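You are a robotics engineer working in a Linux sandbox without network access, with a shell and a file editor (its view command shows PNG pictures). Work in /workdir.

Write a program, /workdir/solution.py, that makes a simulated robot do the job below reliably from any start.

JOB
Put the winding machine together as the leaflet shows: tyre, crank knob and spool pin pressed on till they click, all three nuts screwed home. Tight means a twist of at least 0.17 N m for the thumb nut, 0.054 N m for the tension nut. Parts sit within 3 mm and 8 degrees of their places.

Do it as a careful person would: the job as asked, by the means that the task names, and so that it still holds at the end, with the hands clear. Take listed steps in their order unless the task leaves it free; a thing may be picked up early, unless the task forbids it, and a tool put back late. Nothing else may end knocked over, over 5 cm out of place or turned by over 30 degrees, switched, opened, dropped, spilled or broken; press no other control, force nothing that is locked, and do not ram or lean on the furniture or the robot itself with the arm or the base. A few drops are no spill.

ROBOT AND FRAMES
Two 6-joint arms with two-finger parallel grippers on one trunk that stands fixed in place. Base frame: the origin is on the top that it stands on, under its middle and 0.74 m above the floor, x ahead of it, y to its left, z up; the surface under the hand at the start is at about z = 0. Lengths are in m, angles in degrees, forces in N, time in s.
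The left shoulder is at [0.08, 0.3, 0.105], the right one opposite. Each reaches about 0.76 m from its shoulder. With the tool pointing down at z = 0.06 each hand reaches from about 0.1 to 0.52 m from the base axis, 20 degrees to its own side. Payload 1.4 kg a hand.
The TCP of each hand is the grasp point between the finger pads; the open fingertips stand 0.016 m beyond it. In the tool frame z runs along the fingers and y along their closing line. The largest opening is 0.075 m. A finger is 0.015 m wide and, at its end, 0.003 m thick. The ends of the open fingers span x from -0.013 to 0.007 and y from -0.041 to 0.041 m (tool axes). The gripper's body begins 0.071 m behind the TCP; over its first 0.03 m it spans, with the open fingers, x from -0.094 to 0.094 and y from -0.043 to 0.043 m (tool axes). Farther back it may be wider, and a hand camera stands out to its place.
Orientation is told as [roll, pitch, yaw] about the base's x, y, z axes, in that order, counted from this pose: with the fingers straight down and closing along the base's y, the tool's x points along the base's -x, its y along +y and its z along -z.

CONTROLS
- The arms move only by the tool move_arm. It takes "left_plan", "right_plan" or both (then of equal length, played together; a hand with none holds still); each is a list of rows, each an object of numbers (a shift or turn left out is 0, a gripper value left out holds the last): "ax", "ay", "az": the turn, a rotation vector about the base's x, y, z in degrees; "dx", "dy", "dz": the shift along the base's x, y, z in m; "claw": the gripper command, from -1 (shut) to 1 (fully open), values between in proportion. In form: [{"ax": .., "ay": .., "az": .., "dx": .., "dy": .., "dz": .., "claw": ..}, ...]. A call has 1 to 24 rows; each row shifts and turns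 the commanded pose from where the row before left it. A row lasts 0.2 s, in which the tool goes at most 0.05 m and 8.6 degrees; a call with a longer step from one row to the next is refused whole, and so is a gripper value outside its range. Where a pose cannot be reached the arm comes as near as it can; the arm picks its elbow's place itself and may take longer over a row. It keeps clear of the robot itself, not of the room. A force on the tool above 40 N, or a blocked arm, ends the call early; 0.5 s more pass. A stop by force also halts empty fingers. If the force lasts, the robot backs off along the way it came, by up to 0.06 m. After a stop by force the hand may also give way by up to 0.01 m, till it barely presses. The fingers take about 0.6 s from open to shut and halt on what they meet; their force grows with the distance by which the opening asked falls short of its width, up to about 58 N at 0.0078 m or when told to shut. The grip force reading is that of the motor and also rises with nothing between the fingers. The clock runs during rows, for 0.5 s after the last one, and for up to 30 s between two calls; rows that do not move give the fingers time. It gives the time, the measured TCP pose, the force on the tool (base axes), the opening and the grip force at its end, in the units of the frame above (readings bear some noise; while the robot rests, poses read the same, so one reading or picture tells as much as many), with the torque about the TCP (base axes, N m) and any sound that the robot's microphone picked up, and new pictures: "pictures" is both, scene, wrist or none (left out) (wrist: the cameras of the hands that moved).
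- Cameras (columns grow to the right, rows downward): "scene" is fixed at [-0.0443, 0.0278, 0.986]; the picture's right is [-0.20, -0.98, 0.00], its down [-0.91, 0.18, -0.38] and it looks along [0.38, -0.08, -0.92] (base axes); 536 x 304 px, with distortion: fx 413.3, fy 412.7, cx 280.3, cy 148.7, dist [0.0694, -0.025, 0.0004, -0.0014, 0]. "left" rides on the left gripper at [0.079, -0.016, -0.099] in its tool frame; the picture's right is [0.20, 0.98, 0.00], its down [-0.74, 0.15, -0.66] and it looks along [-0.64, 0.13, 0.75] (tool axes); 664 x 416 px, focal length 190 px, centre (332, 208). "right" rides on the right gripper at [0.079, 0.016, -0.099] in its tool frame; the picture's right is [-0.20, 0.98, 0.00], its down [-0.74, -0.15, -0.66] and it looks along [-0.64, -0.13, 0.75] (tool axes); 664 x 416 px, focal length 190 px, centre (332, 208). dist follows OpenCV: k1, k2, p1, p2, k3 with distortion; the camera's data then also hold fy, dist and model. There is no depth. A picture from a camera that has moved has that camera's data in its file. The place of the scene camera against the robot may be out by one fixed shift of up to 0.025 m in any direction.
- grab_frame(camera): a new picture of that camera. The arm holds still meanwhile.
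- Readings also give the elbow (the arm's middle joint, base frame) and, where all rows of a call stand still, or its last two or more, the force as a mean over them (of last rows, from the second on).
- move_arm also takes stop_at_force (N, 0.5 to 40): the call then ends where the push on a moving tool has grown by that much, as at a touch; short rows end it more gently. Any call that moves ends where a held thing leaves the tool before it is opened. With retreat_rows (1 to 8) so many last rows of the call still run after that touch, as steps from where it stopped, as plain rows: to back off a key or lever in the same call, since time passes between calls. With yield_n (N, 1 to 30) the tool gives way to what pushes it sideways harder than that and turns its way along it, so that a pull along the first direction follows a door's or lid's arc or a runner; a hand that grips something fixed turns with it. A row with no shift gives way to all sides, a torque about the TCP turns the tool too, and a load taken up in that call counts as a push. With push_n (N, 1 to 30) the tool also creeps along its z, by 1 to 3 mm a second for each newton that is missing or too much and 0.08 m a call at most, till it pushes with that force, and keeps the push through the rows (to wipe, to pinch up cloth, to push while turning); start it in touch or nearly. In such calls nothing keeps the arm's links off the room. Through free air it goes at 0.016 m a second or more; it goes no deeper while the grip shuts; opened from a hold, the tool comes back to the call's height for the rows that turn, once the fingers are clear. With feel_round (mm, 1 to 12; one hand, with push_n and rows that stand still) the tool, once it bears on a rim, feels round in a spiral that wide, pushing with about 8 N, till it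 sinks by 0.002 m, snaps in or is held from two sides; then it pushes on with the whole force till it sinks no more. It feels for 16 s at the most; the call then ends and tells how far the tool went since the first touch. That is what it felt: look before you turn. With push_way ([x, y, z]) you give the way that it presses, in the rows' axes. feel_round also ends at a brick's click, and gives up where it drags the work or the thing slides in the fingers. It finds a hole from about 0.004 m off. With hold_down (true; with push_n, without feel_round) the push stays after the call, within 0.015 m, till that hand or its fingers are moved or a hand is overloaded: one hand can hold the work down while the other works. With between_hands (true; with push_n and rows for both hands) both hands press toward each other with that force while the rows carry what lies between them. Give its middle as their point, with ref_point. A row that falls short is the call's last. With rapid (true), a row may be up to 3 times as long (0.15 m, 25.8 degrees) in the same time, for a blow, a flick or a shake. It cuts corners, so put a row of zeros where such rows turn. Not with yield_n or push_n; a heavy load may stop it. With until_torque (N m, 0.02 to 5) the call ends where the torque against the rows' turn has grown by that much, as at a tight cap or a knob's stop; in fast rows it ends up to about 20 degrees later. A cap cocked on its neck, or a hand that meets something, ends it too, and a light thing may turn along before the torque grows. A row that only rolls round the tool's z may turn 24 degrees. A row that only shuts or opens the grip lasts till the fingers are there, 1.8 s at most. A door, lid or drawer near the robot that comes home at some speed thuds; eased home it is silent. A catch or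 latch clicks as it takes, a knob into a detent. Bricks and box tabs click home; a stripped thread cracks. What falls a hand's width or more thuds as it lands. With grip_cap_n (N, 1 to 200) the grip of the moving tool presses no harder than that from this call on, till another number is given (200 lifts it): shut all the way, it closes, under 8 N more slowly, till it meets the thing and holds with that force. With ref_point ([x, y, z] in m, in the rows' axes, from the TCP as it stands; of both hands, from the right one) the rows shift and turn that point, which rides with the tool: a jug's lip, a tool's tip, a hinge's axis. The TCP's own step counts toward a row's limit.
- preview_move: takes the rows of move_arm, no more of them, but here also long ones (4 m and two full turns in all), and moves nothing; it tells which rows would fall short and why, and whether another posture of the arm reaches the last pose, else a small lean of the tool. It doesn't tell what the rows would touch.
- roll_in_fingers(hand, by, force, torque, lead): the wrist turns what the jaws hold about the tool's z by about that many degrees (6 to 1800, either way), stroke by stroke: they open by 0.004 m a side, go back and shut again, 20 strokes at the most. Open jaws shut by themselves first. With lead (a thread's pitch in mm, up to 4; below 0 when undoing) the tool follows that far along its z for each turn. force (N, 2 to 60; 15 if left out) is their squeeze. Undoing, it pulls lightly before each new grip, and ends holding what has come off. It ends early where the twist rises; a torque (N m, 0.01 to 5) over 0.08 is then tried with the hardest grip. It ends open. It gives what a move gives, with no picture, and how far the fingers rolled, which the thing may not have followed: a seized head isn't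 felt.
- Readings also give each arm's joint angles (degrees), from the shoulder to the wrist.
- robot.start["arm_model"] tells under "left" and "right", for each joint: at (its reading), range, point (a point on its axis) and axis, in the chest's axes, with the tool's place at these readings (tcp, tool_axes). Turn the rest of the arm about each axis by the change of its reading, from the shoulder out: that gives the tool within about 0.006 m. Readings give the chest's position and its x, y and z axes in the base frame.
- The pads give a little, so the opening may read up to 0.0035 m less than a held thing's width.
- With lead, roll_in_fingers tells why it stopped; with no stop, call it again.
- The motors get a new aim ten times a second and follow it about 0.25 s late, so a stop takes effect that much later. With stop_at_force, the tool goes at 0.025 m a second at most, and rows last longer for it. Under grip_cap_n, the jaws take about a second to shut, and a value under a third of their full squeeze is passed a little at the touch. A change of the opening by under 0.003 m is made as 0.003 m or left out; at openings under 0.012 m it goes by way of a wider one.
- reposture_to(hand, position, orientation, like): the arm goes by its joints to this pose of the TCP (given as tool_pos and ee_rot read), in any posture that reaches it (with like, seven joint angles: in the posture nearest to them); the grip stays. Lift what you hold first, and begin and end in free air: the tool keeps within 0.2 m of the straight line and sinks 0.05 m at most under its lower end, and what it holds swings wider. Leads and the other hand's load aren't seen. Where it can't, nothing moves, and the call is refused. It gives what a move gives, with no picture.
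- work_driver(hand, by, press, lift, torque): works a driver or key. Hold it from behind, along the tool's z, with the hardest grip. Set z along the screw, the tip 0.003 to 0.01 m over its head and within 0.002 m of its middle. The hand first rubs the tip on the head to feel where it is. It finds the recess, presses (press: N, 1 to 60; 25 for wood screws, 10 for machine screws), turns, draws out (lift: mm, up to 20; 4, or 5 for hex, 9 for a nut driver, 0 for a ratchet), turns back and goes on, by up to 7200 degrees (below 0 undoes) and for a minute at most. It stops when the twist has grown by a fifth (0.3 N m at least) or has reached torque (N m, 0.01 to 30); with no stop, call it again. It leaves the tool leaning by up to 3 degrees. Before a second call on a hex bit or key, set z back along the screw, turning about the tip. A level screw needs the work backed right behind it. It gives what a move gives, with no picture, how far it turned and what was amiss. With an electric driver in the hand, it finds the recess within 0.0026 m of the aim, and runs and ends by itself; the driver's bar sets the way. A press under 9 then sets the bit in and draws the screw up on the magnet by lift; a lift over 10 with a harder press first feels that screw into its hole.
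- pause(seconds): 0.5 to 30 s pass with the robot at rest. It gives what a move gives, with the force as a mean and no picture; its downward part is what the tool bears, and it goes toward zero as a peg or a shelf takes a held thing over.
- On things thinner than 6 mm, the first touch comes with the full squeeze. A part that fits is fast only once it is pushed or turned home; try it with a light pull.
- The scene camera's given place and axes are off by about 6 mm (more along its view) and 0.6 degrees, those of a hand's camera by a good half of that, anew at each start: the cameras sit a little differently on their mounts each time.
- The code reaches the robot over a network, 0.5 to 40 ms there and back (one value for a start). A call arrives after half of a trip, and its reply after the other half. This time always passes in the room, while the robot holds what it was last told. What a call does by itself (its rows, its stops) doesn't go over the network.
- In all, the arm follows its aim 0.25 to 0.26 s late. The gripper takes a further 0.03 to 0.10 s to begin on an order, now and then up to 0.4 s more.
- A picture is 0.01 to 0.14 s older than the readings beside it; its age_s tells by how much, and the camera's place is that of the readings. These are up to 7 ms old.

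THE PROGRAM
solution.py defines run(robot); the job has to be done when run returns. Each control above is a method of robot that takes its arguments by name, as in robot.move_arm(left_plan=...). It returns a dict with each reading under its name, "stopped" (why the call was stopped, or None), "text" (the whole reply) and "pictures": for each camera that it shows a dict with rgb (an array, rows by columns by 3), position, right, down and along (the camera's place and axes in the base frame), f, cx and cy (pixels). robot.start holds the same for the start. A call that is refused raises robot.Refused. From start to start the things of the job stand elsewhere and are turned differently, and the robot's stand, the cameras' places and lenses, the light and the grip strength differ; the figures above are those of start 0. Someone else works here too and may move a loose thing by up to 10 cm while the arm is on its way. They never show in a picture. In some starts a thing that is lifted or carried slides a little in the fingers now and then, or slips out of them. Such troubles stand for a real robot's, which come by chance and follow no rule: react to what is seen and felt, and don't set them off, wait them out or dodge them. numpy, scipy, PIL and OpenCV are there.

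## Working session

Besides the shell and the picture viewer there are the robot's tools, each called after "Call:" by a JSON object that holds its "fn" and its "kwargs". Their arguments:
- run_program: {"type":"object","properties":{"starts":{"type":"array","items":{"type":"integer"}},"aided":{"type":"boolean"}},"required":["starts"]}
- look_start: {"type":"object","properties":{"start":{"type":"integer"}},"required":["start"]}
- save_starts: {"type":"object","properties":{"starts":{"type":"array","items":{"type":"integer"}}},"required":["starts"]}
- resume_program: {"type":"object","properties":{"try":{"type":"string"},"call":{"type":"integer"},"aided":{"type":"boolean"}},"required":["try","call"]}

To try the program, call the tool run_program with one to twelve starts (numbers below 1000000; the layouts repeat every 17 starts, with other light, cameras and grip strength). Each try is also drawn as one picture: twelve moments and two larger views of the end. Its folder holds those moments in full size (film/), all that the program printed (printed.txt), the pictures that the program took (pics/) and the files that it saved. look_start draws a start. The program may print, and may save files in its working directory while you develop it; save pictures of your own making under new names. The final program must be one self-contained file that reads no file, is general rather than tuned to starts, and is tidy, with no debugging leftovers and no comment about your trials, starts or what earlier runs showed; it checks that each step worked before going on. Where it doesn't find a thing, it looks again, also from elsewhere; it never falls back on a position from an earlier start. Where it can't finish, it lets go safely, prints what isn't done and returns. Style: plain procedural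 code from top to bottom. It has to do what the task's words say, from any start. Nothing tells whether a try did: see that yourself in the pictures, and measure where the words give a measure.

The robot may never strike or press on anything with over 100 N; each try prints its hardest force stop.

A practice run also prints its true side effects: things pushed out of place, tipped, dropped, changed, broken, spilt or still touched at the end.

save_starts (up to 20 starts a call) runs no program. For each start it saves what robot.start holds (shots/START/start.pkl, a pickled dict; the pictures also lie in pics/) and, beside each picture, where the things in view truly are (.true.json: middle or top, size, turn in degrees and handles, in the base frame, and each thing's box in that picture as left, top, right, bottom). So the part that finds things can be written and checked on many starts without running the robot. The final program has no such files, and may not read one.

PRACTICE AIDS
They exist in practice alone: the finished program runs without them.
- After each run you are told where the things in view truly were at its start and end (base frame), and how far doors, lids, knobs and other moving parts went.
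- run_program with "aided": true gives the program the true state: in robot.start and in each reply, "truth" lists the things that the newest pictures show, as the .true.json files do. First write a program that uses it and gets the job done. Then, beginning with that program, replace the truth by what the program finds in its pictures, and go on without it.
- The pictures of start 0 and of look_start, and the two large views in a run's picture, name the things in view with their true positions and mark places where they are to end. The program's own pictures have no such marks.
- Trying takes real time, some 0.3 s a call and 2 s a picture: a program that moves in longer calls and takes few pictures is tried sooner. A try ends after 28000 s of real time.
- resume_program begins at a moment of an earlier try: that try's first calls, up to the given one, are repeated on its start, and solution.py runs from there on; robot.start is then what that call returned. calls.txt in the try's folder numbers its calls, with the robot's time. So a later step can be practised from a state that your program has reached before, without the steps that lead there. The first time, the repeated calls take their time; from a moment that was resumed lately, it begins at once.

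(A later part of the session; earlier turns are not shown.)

View /workdir/tmp/a.png

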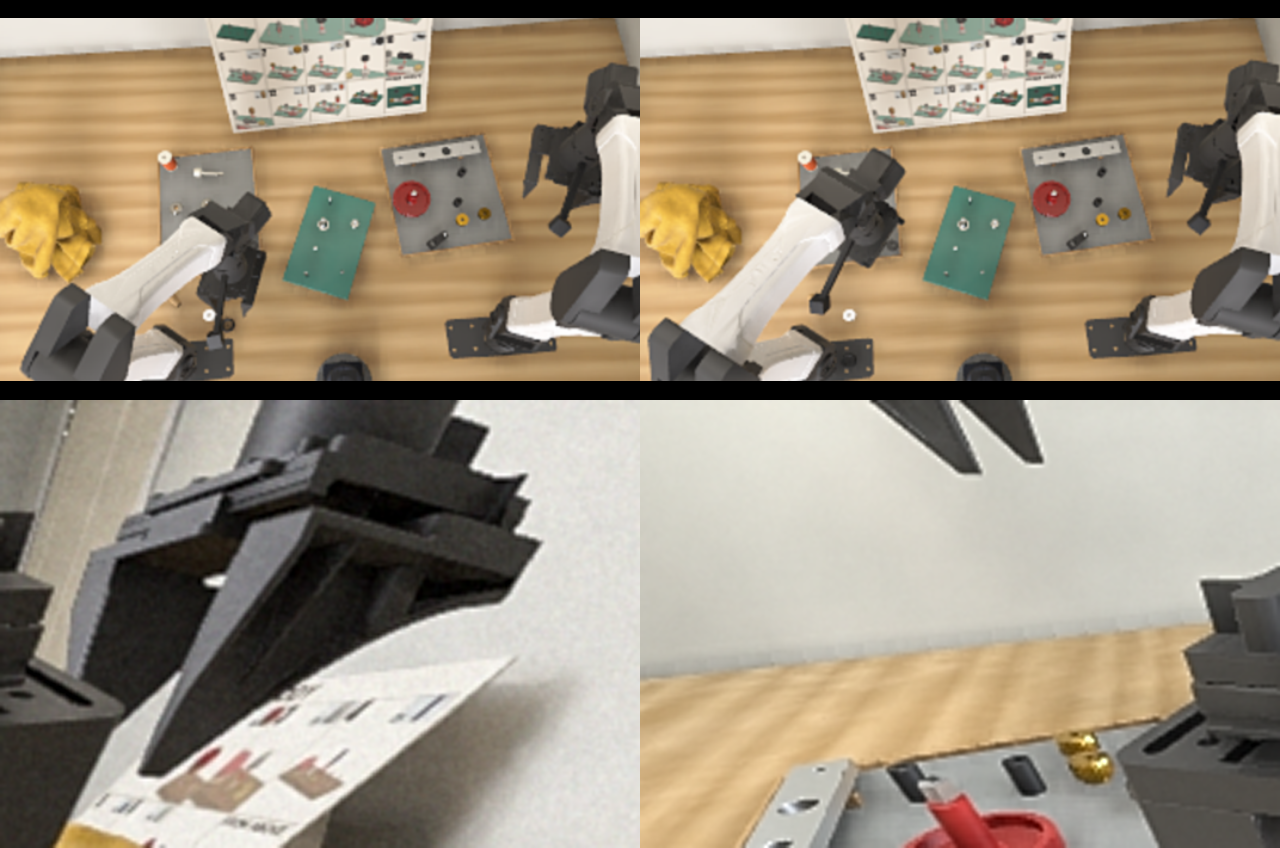

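```bash
cd /workdir; wc -l src/*.py; cat dev/build.py; cat dev/harness.py; cat src/p1*.py src/p2*.py
```

```text
   162 src/p1_geo.py
    78 src/p2_shapes.py
   149 src/p3_see.py
   189 src/p4_arm.py
   205 src/p5_move.py
   109 src/p6_base.py
   234 src/p7_find.py
   195 src/p8_plan.py
   373 src/p9_handle.py
   277 src/pa_job.py
  1971 total
import glob
def text(): return '\n\n'.join(open(f).read() for f in sorted(glob.glob('/workdir/src/p*.py')))
if __name__=='__main__': open('/workdir/dev/core.py','w').write(text())
import os; os.environ['OMP_NUM_THREADS']=os.environ['OPENBLAS_NUM_THREADS']='1'
import builtins,pickle,time,numpy as np,cv2,traceback,sys
cv2.setNumThreads(1)
np.set_printoptions(precision=1,suppress=True,linewidth=200)
H=dict(n=0,calls=0,truth={},time=0)
def log(*a):
    with open('log.txt','a') as f: builtins.print(*a,file=f)
def note_truth(r):
    T={}
    for t in r.get('truth') or []: T.setdefault(t['name'],[]).append(t)
    for k,v in T.items():
        old=[o for o in H['truth'].get(k,[]) if len(v)==1 and k in('spacer','thumb nut','tension disc') and np.linalg.norm(np.subtract(o['centre'],v[0]['centre']))>0.012]
        H['truth'][k]=v+old[:1]
    if T: H['last']=T
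class Proxy:
    def __init__(s,robot): s.r=robot; s.Refused=robot.Refused; s.start=robot.start; note_truth(s.start)
    def __getattr__(s,name):
        f=getattr(s.r,name)
        def call(**kw):
            r=f(**kw)
            if name=='preview_move': return r
            H['calls']+=1; note_truth(r)
            if name=='grab_frame': return r
            if 'time' not in r: log('  #%d'%H['calls'],name,r['text'][:300]); return r
            H['time']=r['time']
            hs=[h for h in('left','right') if h+'_plan' in kw or kw.get('hand')==h] or ['left','right']
            opt={k:v for k,v in kw.items() if not k.endswith('_plan') and k!='hand'}
            ex=[l for l in r['text'].split('\n') if l and not l.startswith(('time','left_','right_','chest','left joints','right joints','pictures','truth','truly'))]
            for h in hs:
                rows=kw.get(h+'_plan',[]); d=np.array([[w.get(k,0) for k in('dx','dy','dz')] for w in rows]).reshape(-1,3).sum(0)*1e3
                cl=[(w['claw']+1)*37.5 for w in rows if 'claw' in w]
                log('  #%d t%.1f %s %s n%d d%s%s %s-> p%s F%s T%s w%.1f g%.0f'%(H['calls'],r['time'],h[0],name if name!='move_arm' else '',len(rows),d,' c%.0f'%cl[-1] if cl else '',opt or '',np.array(r[h+'_tool_pos'])*1e3,np.array(r[h+'_force']).round().astype(int),r[h+'_ft_torque'],r[h+'_width']*1e3,r[h+'_gripper_force']),r['stopped'] or '',' | '.join(ex)[:500])
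            return r
        return call
def hook(core):
    "save every shot's picture and pose"
    core.print=log; orig=core.shot_from
    def shot_from(arm,picture):
        sh=orig(arm,picture); sh['n']=H['n']; os.makedirs('sh',exist_ok=True)
        cv2.imwrite('sh/%03d.png'%H['n'],picture['rgb'][...,::-1])
        pickle.dump(dict(hand=arm['hand'],q=sh['q'],tool=sh['tool'],pose=sh['pose'],width=arm['width'],truth=H.get('last'),base=list(core.cell.get('places',[])),call=H['calls'],time=H['time']),open('sh/%03d.pkl'%H['n'],'wb'))
        log('  shot %d %s'%(H['n'],arm['hand'][0])); H['n']+=1
        return sh
    core.shot_from=shot_from
def load_shot(core,d,n):
    m=pickle.load(open('%s/sh/%03d.pkl'%(d,n),'rb')); rgb=cv2.imread('%s/sh/%03d.png'%(d,n))[...,::-1].copy()
    return dict(core.develop(dict(rgb=rgb,f=190.5,cx=332,cy=208)),**{**m,'hand':core.finger_frames(m['tool'],m['width'])+[(core.PALM,m['tool'])]},side=m['hand'],n=n)
def which(start):
    for s in range(17):
        d=pickle.load(open('/workdir/shots/%d/start.pkl'%s,'rb'))
        if np.allclose(d['left_tool_pos']+d['right_tool_pos'],list(start['left_tool_pos'])+list(start['right_tool_pos']),atol=4e-4): return s
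def preload(core,robot,s):
    "offline calibration of a start; gives truth->own frame"
    arms,places,Tb=pickle.load(open('/workdir/tmp/cal%d.pkl'%s,'rb'))
    core.cell.update(robot=robot,arms=arms,places=places); core.take_readings(robot.start)
    for a in arms.values(): a['sightings']=a['sightings'][::2]
    H['M']=places[0]@core.inv(Tb); H['core']=core
def true(name,k=0):
    t=H['truth'][name][k]; return H['core'].carry(H['M'],np.array(t['centre']))
def rel(name):
    "truth of things in the base's frame"
    c=H['core']; b=H['truth']['winding machine base'][0]; Tb=c.frame(np.r_[b['centre'][:2],0],c.turn(c.Z,b['yaw']))
    return [(c.carry(c.inv(Tb),np.array(t['centre']))*1e3,'yaw',(t['yaw']-b['yaw']+180)%360-180,'tilt',t['tilt'],t['foot_top_z']) for t in H['last'].get(name,[])]
def preload2(core,robot,s):
    "start-up calibration saved by runs 013-015"
    import glob
    arms,places,truth=pickle.load(open(sorted(glob.glob('/workdir/runs/01[345]_start%d'%s))[-1]+'/cell.pkl','rb'))
    core.cell.update(robot=robot,arms=arms,places=places); core.take_readings(robot.start)
    for a in arms.values(): a['aim']=a['reading']
    b=truth['winding machine base'][0]; H['truth']={**truth,**H['truth']}
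    H['M']=places[0]@core.inv(core.frame(np.r_[b['centre'][:2],0],core.turn(core.Z,b['yaw']))); H['core']=core
def watchdog(seconds):
    import signal,threading
    def die():
        log('WATCHDOG'); 
        for f in sys._current_frames().values(): log(''.join(traceback.format_stack(f)[-6:]))
        os._exit(3)
    t=threading.Timer(seconds,die); t.daemon=True; t.start()
TN={'spindle':'winder spindle','tyre':'rubber tyre','wheel':'drive wheel','bar':'bearing bar','disc':'tension disc','crank':'crank arm','knob':'crank knob','bobbin':'steel bobbin','spool':'winder spool'}
def check(name,onbase=False):
    c=H.get('core'); L=(H.get('last') or {}).get(TN.get(name,name),[]); b=H['truth'].get('winding machine base')
    if not L or not b or c is None or not c.cell['places']: return 'true?'
    Tb=c.frame(np.r_[b[0]['centre'][:2],0],c.turn(c.Z,b[0]['yaw']))
    if onbase: return 'true '+' '.join('%s y%d t%d z%s'%((c.carry(c.inv(Tb),np.array(t['centre']))*1e3)[:2].round(),(t['yaw']-b[0]['yaw']+180)%360-180,t['tilt'],[round(z*1e3) for z in t['foot_top_z']]) for t in L)
    if 'M' not in H: H['M']=c.cell['places'][-1]@c.inv(Tb)
    return 'true '+' '.join('%s t%d'%((c.carry(H['M'],np.array(t['centre']))*1e3).round(),t['tilt']) for t in L)
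def attach(core,seconds):
    watchdog(seconds); hook(core); core.check=check; H['core']=core; core.over_tighten=lambda *a: None; t0=time.time()
    import resource
    core.clock=lambda: 'sim %.0f real %.0f cpu %.0f rss %.0f'%(H['time'],time.time()-t0,time.process_time(),resource.getrusage(0).ru_maxrss/1e3)
def prestock(core,robot,s):
    "calibration and survey results saved earlier"
    preload2(core,robot,s); c=core; res=pickle.load(open('/workdir/tmp/scan%d.pkl'%s,'rb')); c.cell.update(trays=[res[h][0] for h in res],stands=[],things=[])
    for h,(tr,th) in res.items():
        A=c.cell['arms'][h]; A['load']=None; names=list(c.PARTS[h])
        for t in th: c.cell['things'].append(c.new_thing(t['name'],A,t['pose'])); names.remove(t['name'])
        c.cell['things']+=[c.new_thing(n,A,None) for n in names]
def save(core,name='cell'):
    pickle.dump({k:v for k,v in core.cell.items() if k not in('robot','reply','options')},open(name+'.pkl','wb'))
import re
from itertools import product

import cv2
import numpy as np
from scipy.optimize import linear_sum_assignment
from scipy.spatial import ConvexHull
from scipy.spatial.transform import Rotation

MM = 1e-3
X, Y, Z = np.eye(3)


def unit(v):
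    return v / np.maximum(np.linalg.norm(v, axis=-1, keepdims=True), 1e-12)


def turn(axis, degrees):
    return cv2.Rodrigues(np.radians(degrees) * np.asarray(axis, float))[0]


def rotvec(R):
    return Rotation.from_matrix(R).as_rotvec()


def frame(place=(0, 0, 0), R=None):
    T = np.eye(4)
    T[:3, 3] = place
    if R is not None:
        T[:3, :3] = R
    return T


def inv(T):
    return frame(-T[:3, :3].T @ T[:3, 3], T[:3, :3].T)


def carry(T, points):
    return np.asarray(points) @ T[:3, :3].T + T[:3, 3]


def nudged(T, twist, about=None):
    """T shifted by twist[:3] and turned by twist[3:] about a point (its own origin if none is given)."""
    about = T[:3, 3] if about is None else about
    R = cv2.Rodrigues(np.asarray(twist[3:], float))[0]
    return frame(about + twist[:3] + R @ (T[:3, 3] - about), R @ T[:3, :3])


def twist_between(A, B, about=None):
    """The twist that takes A to B."""
    about = A[:3, 3] if about is None else about
    D = B @ inv(A)
    return np.r_[carry(D, about) - about, rotvec(D[:3, :3])]


def cross(a, b):
    return a[..., [1, 2, 0]] * b[..., [2, 0, 1]] - a[..., [2, 0, 1]] * b[..., [1, 2, 0]]


def lathe(profile, at=(0, 0), step=1.5):
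    """A turned solid; the profile (radius, height in mm) runs from its foot outward and up."""
    rz = np.array(profile, float) * MM
    centre = np.r_[np.array(at) * MM, 0]
    along = np.roll(rz, -1, 0) - rz
    normal = unit(np.c_[along[:, 1], -along[:, 0]])
    edges, walls, rings = [], [], []
    for k, (r, z) in enumerate(rz):
        if r > 0:
            angle = np.linspace(0, 2 * np.pi, int(np.clip(2 * np.pi * r / (step * MM), 12, 90)), endpoint=False)
            out = np.c_[np.cos(angle), np.sin(angle), 0 * angle]
            before, after = normal[k - 1], normal[k]
            convex = np.full(len(out), before[0] * after[1] - before[1] * after[0] > 0)
            edges.append(np.c_[centre + r * out + z * Z, cross(Z, out), before[0] * out + before[1] * Z,
                               after[0] * out + after[1] * Z, convex])
        count = int(along[k, 1] / (step * MM) + 0.2)
        if r > 0 and count > 0:
            walls += [np.r_[centre[:2], rz[k] + along[k] * (i + 0.5) / count, normal[k]] for i in range(count)]
    levels = np.unique(rz[:, 1])
    for low, high in zip(levels, levels[1:]):
        ends = sorted(sorted(a[0] + d[0] * (z - a[1]) / d[1] for z in (low, high))
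                      for a, d in zip(rz, along) if min(a[1], a[1] + d[1]) < (low + high) / 2 < max(a[1], a[1] + d[1]))
        rings += [np.r_[centre[:2], inner[1], outer[0], low, high] for inner, outer in zip(ends[::2], ends[1::2])]
    return dict(edges=edges, walls=walls, rings=rings, hulls=[])


def loft(*sections, step=1.5):
    """A solid through convex sections (height, anticlockwise corners; in mm), from the lowest up."""
    rims = np.array([[(x, y, z) for x, y in corners] for z, corners in sections], float) * MM
    around = np.roll(rims, -1, 1) - rims
    sides = unit(cross(around[:-1] + around[1:], np.diff(rims, axis=0)))
    faces = np.concatenate([0 * sides[:1] - Z, sides, 0 * sides[:1] + Z])
    edges = []
    for level, k in np.ndindex(rims.shape[:2]):
        lines = [(around[level, k], faces[level, k], faces[level + 1, k])]
        if level < len(sides):
            lines.append((rims[level + 1, k] - rims[level, k], sides[level, k - 1], sides[level, k]))
        for run, one, other in lines:
            count = round(np.linalg.norm(run) / (step * MM))
            edges += [np.r_[rims[level, k] + run * (i + 0.5) / count, unit(run), one, other, 1] for i in range(count)]
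    hulls = [np.unique(ConvexHull(np.vstack(pair)).equations.round(7), axis=0) for pair in zip(rims, rims[1:])]
    return dict(edges=edges, walls=[], rings=[], hulls=hulls)


def box(x0, x1, y0, y1):
    return [(x0, y0), (x1, y0), (x1, y1), (x0, y1)]


def shape(*solids):
    whole = {key: [row for solid in solids for row in solid[key]] for key in ('edges', 'walls', 'rings', 'hulls')}
    for key, width in (('edges', 13), ('walls', 6), ('rings', 6)):
        whole[key] = np.vstack(whole[key] + [np.zeros((0, width))])
    return whole


def depth_in(body, points):
    """How far inside the body each point lies; below zero, about how far outside."""
    x, y, inner, outer, low, high = body['rings'].T
    radius, z = np.hypot(points[:, :1] - x, points[:, 1:2] - y), points[:, 2:]
    depths = [np.minimum(np.minimum(np.where(inner > 0, radius - inner, 1), outer - radius), np.minimum(z - low, high - z))]
    depths += [-(points @ hull[:, :3].T + hull[:, 3]).max(1, keepdims=True) for hull in body['hulls']]
    return np.hstack(depths).max(1)


def hidden(body, points, eye, slack=0.3 * MM):
    """Which points the body hides from the eye (all in the body's frame)."""
    ray = eye - points
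    result = np.zeros(len(points), bool)
    if len(body['rings']):
        x, y, inner, outer, low, high = body['rings'].T
        dx, dy, dz = ray[:, :1], ray[:, 1:2], np.where(abs(ray[:, 2:]) < 1e-9, 1e-9, ray[:, 2:])
        px, py, pz = points[:, :1] - x, points[:, 1:2] - y, points[:, 2:]
        a, b = (low - pz) / dz, (high - pz) / dz
        enter, leave = np.maximum(np.minimum(a, b), 0.004), np.minimum(np.maximum(a, b), 1)
        nearest = np.clip(-(px * dx + py * dy) / (dx * dx + dy * dy + 1e-12), enter, leave)
        least, first, last = (np.hypot(px + t * dx, py + t * dy) for t in (nearest, enter, leave))
        result |= ((enter < leave) & (least < outer - slack) & (np.maximum(first, last) > inner + slack)).any(1)
    for hull in body['hulls']:
        rate = ray @ hull[:, :3].T
        t = -(points @ hull[:, :3].T + hull[:, 3] + slack) / np.where(abs(rate) < 1e-12, 1e-12, rate)
        result |= np.where(rate < 0, t, 0).max(1) < np.where(rate >= 0, t, 1).min(1)
    return result


def contour(body, eye):
    """The body's edges that the eye sees: points, directions, and whether they lie on an outline."""
    edges = body['edges']
    to_eye = eye - edges[:, :3]
    front_a, front_b = (np.sum(to_eye * edges[:, k:k + 3], 1) > 0 for k in (6, 9))
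    outline = (front_a != front_b) & (edges[:, 12] > 0)
    keep = outline | (front_a & front_b & (np.sum(edges[:, 6:9] * edges[:, 9:12], 1) < 0.75))
    points, ways, outlines = [edges[keep, :3]], [edges[keep, 3:6]], [outline[keep]]
    x, y, r, z, nr, nz = body['walls'].T
    cosine = (r - nz * (eye[2] - z) / nr) / (np.hypot(eye[0] - x, eye[1] - y) + 1e-9)
    for side in (-1, 1):
        angle = np.arctan2(eye[1] - y, eye[0] - x) + side * np.arccos(np.clip(cosine, -1, 1))
        seen = abs(cosine) < 1
        points.append(np.c_[x + r * np.cos(angle), y + r * np.sin(angle), z][seen])
        ways.append(np.c_[-nz * np.cos(angle), -nz * np.sin(angle), nr][seen])
        outlines.append(seen[seen])
    points, ways, outlines = np.vstack(points), np.vstack(ways), np.concatenate(outlines)
    free = ~hidden(body, points, eye)
    return points[free], ways[free], outlines[free]
POSTS = dict(first=(-71.9, -22), second=(82, -22), spindle=(-25.5, -22), wheel=(26.1, -22), tension=(-44.9, 38), stub=(55, 42))
DECK = 13
DECK_OUTLINE = box(-101.2, 101.2, -65.4, 65.4)


def post(name, radius, top):
    return lathe([(0, DECK), (radius, DECK), (radius, top - 1.5), (radius - 1, top), (0, top)], POSTS[name])


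BASE = shape(loft((2.3, box(-101.3, 101.3, -65.5, 65.5)), (DECK, DECK_OUTLINE), step=3),
             post('first', 2.9, 53), post('second', 2.9, 53), post('spindle', 2.8, 29.2), post('wheel', 2.8, 29.2), post('stub', 2.8, 21.2),
             lathe([(0, DECK), (7.8, DECK), (7.8, 20.9), (3.4, 20.9), (3.4, 33.3), (2.4, 34.3), (2.4, 43.4), (1.4, 44.6), (0, 44.6)],
                   POSTS['tension']))
DECK_TOP = shape(loft((DECK - 0.1, DECK_OUTLINE), (DECK, DECK_OUTLINE), step=4))
FINGER_SECTIONS = [(-62, -62, 8.2, 3.5, 25), (-46, -45.2, 7.6, 2.3, 19.1), (-13.2, -29, 6.2, 0.3, 6.8),
                   (2.5, -18.2, 5.6, 0.15, 4.4), (16, -6.3, 5.1, 0, 2.3)]
FINGERS = {side: shape(loft(*[(z, [(far, side * 0.57), (near, side * (0.57 + bevel)), (near, side * (0.57 + thick)),
                                   (far, side * (0.57 + thick))][::side])
                              for z, far, near, bevel, thick in FINGER_SECTIONS], step=2)) for side in (1, -1)}
PALM = shape(loft((-200, box(-62, 20, -68, 68)), (-60, box(-62, 20, -68, 68)), step=200))


def turned(*profile):
    return shape(lathe(profile))


def bore(radius, depth, at):
    """The upper rim of a round hole."""
    rim = lathe([(radius, depth), (radius, 0), (radius + 1, 0), (radius + 1, depth)], at)
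    return dict(edges=rim['edges'][:1], walls=[], rings=[], hulls=[])


def square_bore(half, depth):
    """The upper rim of a square hole."""
    rims = np.array(loft((depth - 1, box(-half, half, -half, half)), (depth, box(-half, half, -half, half)))['edges'])
    rim = rims[rims[:, 2] > (depth - 0.1) * MM]
    rim[:, 6:9] *= -1
    return dict(edges=[rim], walls=[], rings=[], hulls=[])


def nut(radius, collar, hole):
    return turned((hole, 0), (collar, 0), (collar, 4.6), (radius, 4.6), (radius, 13.9), (hole, 13.9))


CRANK_HALF = [(-9.8, -5.3), (-8.5, -8.3), (-5.5, -9.6), (31.3, -7.2), (34.4, -5.9), (35.7, -2.9)]
CRANK_OUTLINE = CRANK_HALF + [(x, -y) for x, y in CRANK_HALF[::-1]]
CRANK_THROW = 27.9
BAR_HOLES = dict(first=(-76.9, 3.2), spindle=(-30.6, 6.35), wheel=(21, 9.35), second=(76.9, 3.2))
BODIES = {
    'spindle': turned((0, 0.2), (10.9, 0.2), (10.9, 1.7), (7.95, 1.7), (7.95, 12.5), (5.95, 14.9), (5.95, 31.6), (2.55, 31.6),
                      (2.55, 44.8), (1.55, 46), (0, 46)),
    'tyre': turned((8.05, 1.2), (12.85, 1.2), (12.85, 8.6), (8.05, 8.6)),
    'wheel': shape(lathe([(0, 0.3), (37.7, 0.3), (37.7, 11.4), (31.8, 11.4), (31.8, 5.3), (11.7, 5.3), (8.85, 8.7), (8.85, 35.6), (0, 35.6)]),
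                   loft((35.6, box(-4.5, 4.5, -4.5, 4.5)), (44.5, box(-4.5, 4.5, -4.5, 4.5)), (46, box(-3.5, 3.5, -3.5, 3.5)))),
    'spacer': turned((3.2, 0.5), (7.65, 0.5), (7.65, 19.5), (3.2, 19.5)),
    'bar': shape(loft((0.25, box(-90.9, 90.9, -15, 15)), (7.8, box(-90.9, 90.9, -15, 15)), step=2.5),
                 *[bore(radius, 7.8, (x, 0)) for x, radius in BAR_HOLES.values()]),
    'thumb nut': nut(11.9, 8.4, 2.9),
    'disc': turned((4.5, 0), (10.7, 0), (13, 3), (10.7, 6), (4.5, 6), (3.6, 5), (3.6, 1)),
    'tension nut': nut(10.6, 7.3, 2.5),
    'crank': shape(loft((0.2, CRANK_OUTLINE), (8.9, CRANK_OUTLINE)), square_bore(4.55, 8.9),
                   lathe([(0, 8.9), (3, 8.9), (3, 17.8), (2, 19), (0, 19)], (CRANK_THROW, 0))),
    'knob': turned((3.9, 0.4), (6.5, 0.4), (6.8, 5.6), (8.35, 14), (8.2, 23), (5.7, 27.4), (0, 27.4), (0, 10), (3.9, 10)),
    'spool pin': turned((3.6, 0.2), (9.9, 0.2), (9.9, 11.7), (2.95, 11.7), (2.95, 54), (1.45, 57), (0, 57), (0, 9), (3.6, 9)),
    'bobbin': turned((3.1, 0.3), (10, 0.3), (10, 1), (4.35, 1), (4.35, 11), (10, 11), (10, 11.7), (3.1, 11.7)),
    'spool': turned((4, 0.7), (13.9, 0.7), (13.9, 3.2), (13.1, 3.2), (13.1, 39.9), (13.9, 39.9), (13.9, 42.4), (4, 42.4)),
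}
TRAY_FLOOR, TRAY_RIM = 6, 13
TRAYS = [shape(loft((0, box(-120, 120, -half, half)), (TRAY_FLOOR, box(-120, 120, -half, half)), step=400),
               *[loft((0, side), (TRAY_RIM, side), step=4)
                 for side in (box(-120, -115, -half, half), box(115, 120, -half, half),
                              box(-120, 120, -half, 5 - half), box(-120, 120, half - 5, half))]) for half in (100, 115)]
DARK, METAL = ((-0.9, 0.06, 0.06), (0.35, 0.13, 0.14)), ((0, 0.09, 0.15), (1.2, 0.15, 0.24))
WHITE = (0.28, 0.04, 0.08), (0.3, 0.1, 0.11)
COLOURS = {'spindle': METAL, 'tyre': DARK, 'wheel': ((-0.5, 0.85, 0.06), (0.5, 0.3, 0.2)), 'spacer': DARK, 'bar': WHITE,
           'thumb nut': ((-0.15, 0.22, 0.95), (0.7, 0.18, 0.4)), 'disc': METAL, 'tension nut': DARK, 'crank': DARK,
           'knob': ((0.12, 0.19, 0.31), (0.35, 0.12, 0.12)), 'spool pin': WHITE, 'bobbin': METAL,
           'spool': ((0, 0.45, 0.25), (0.7, 0.4, 0.3))}
```

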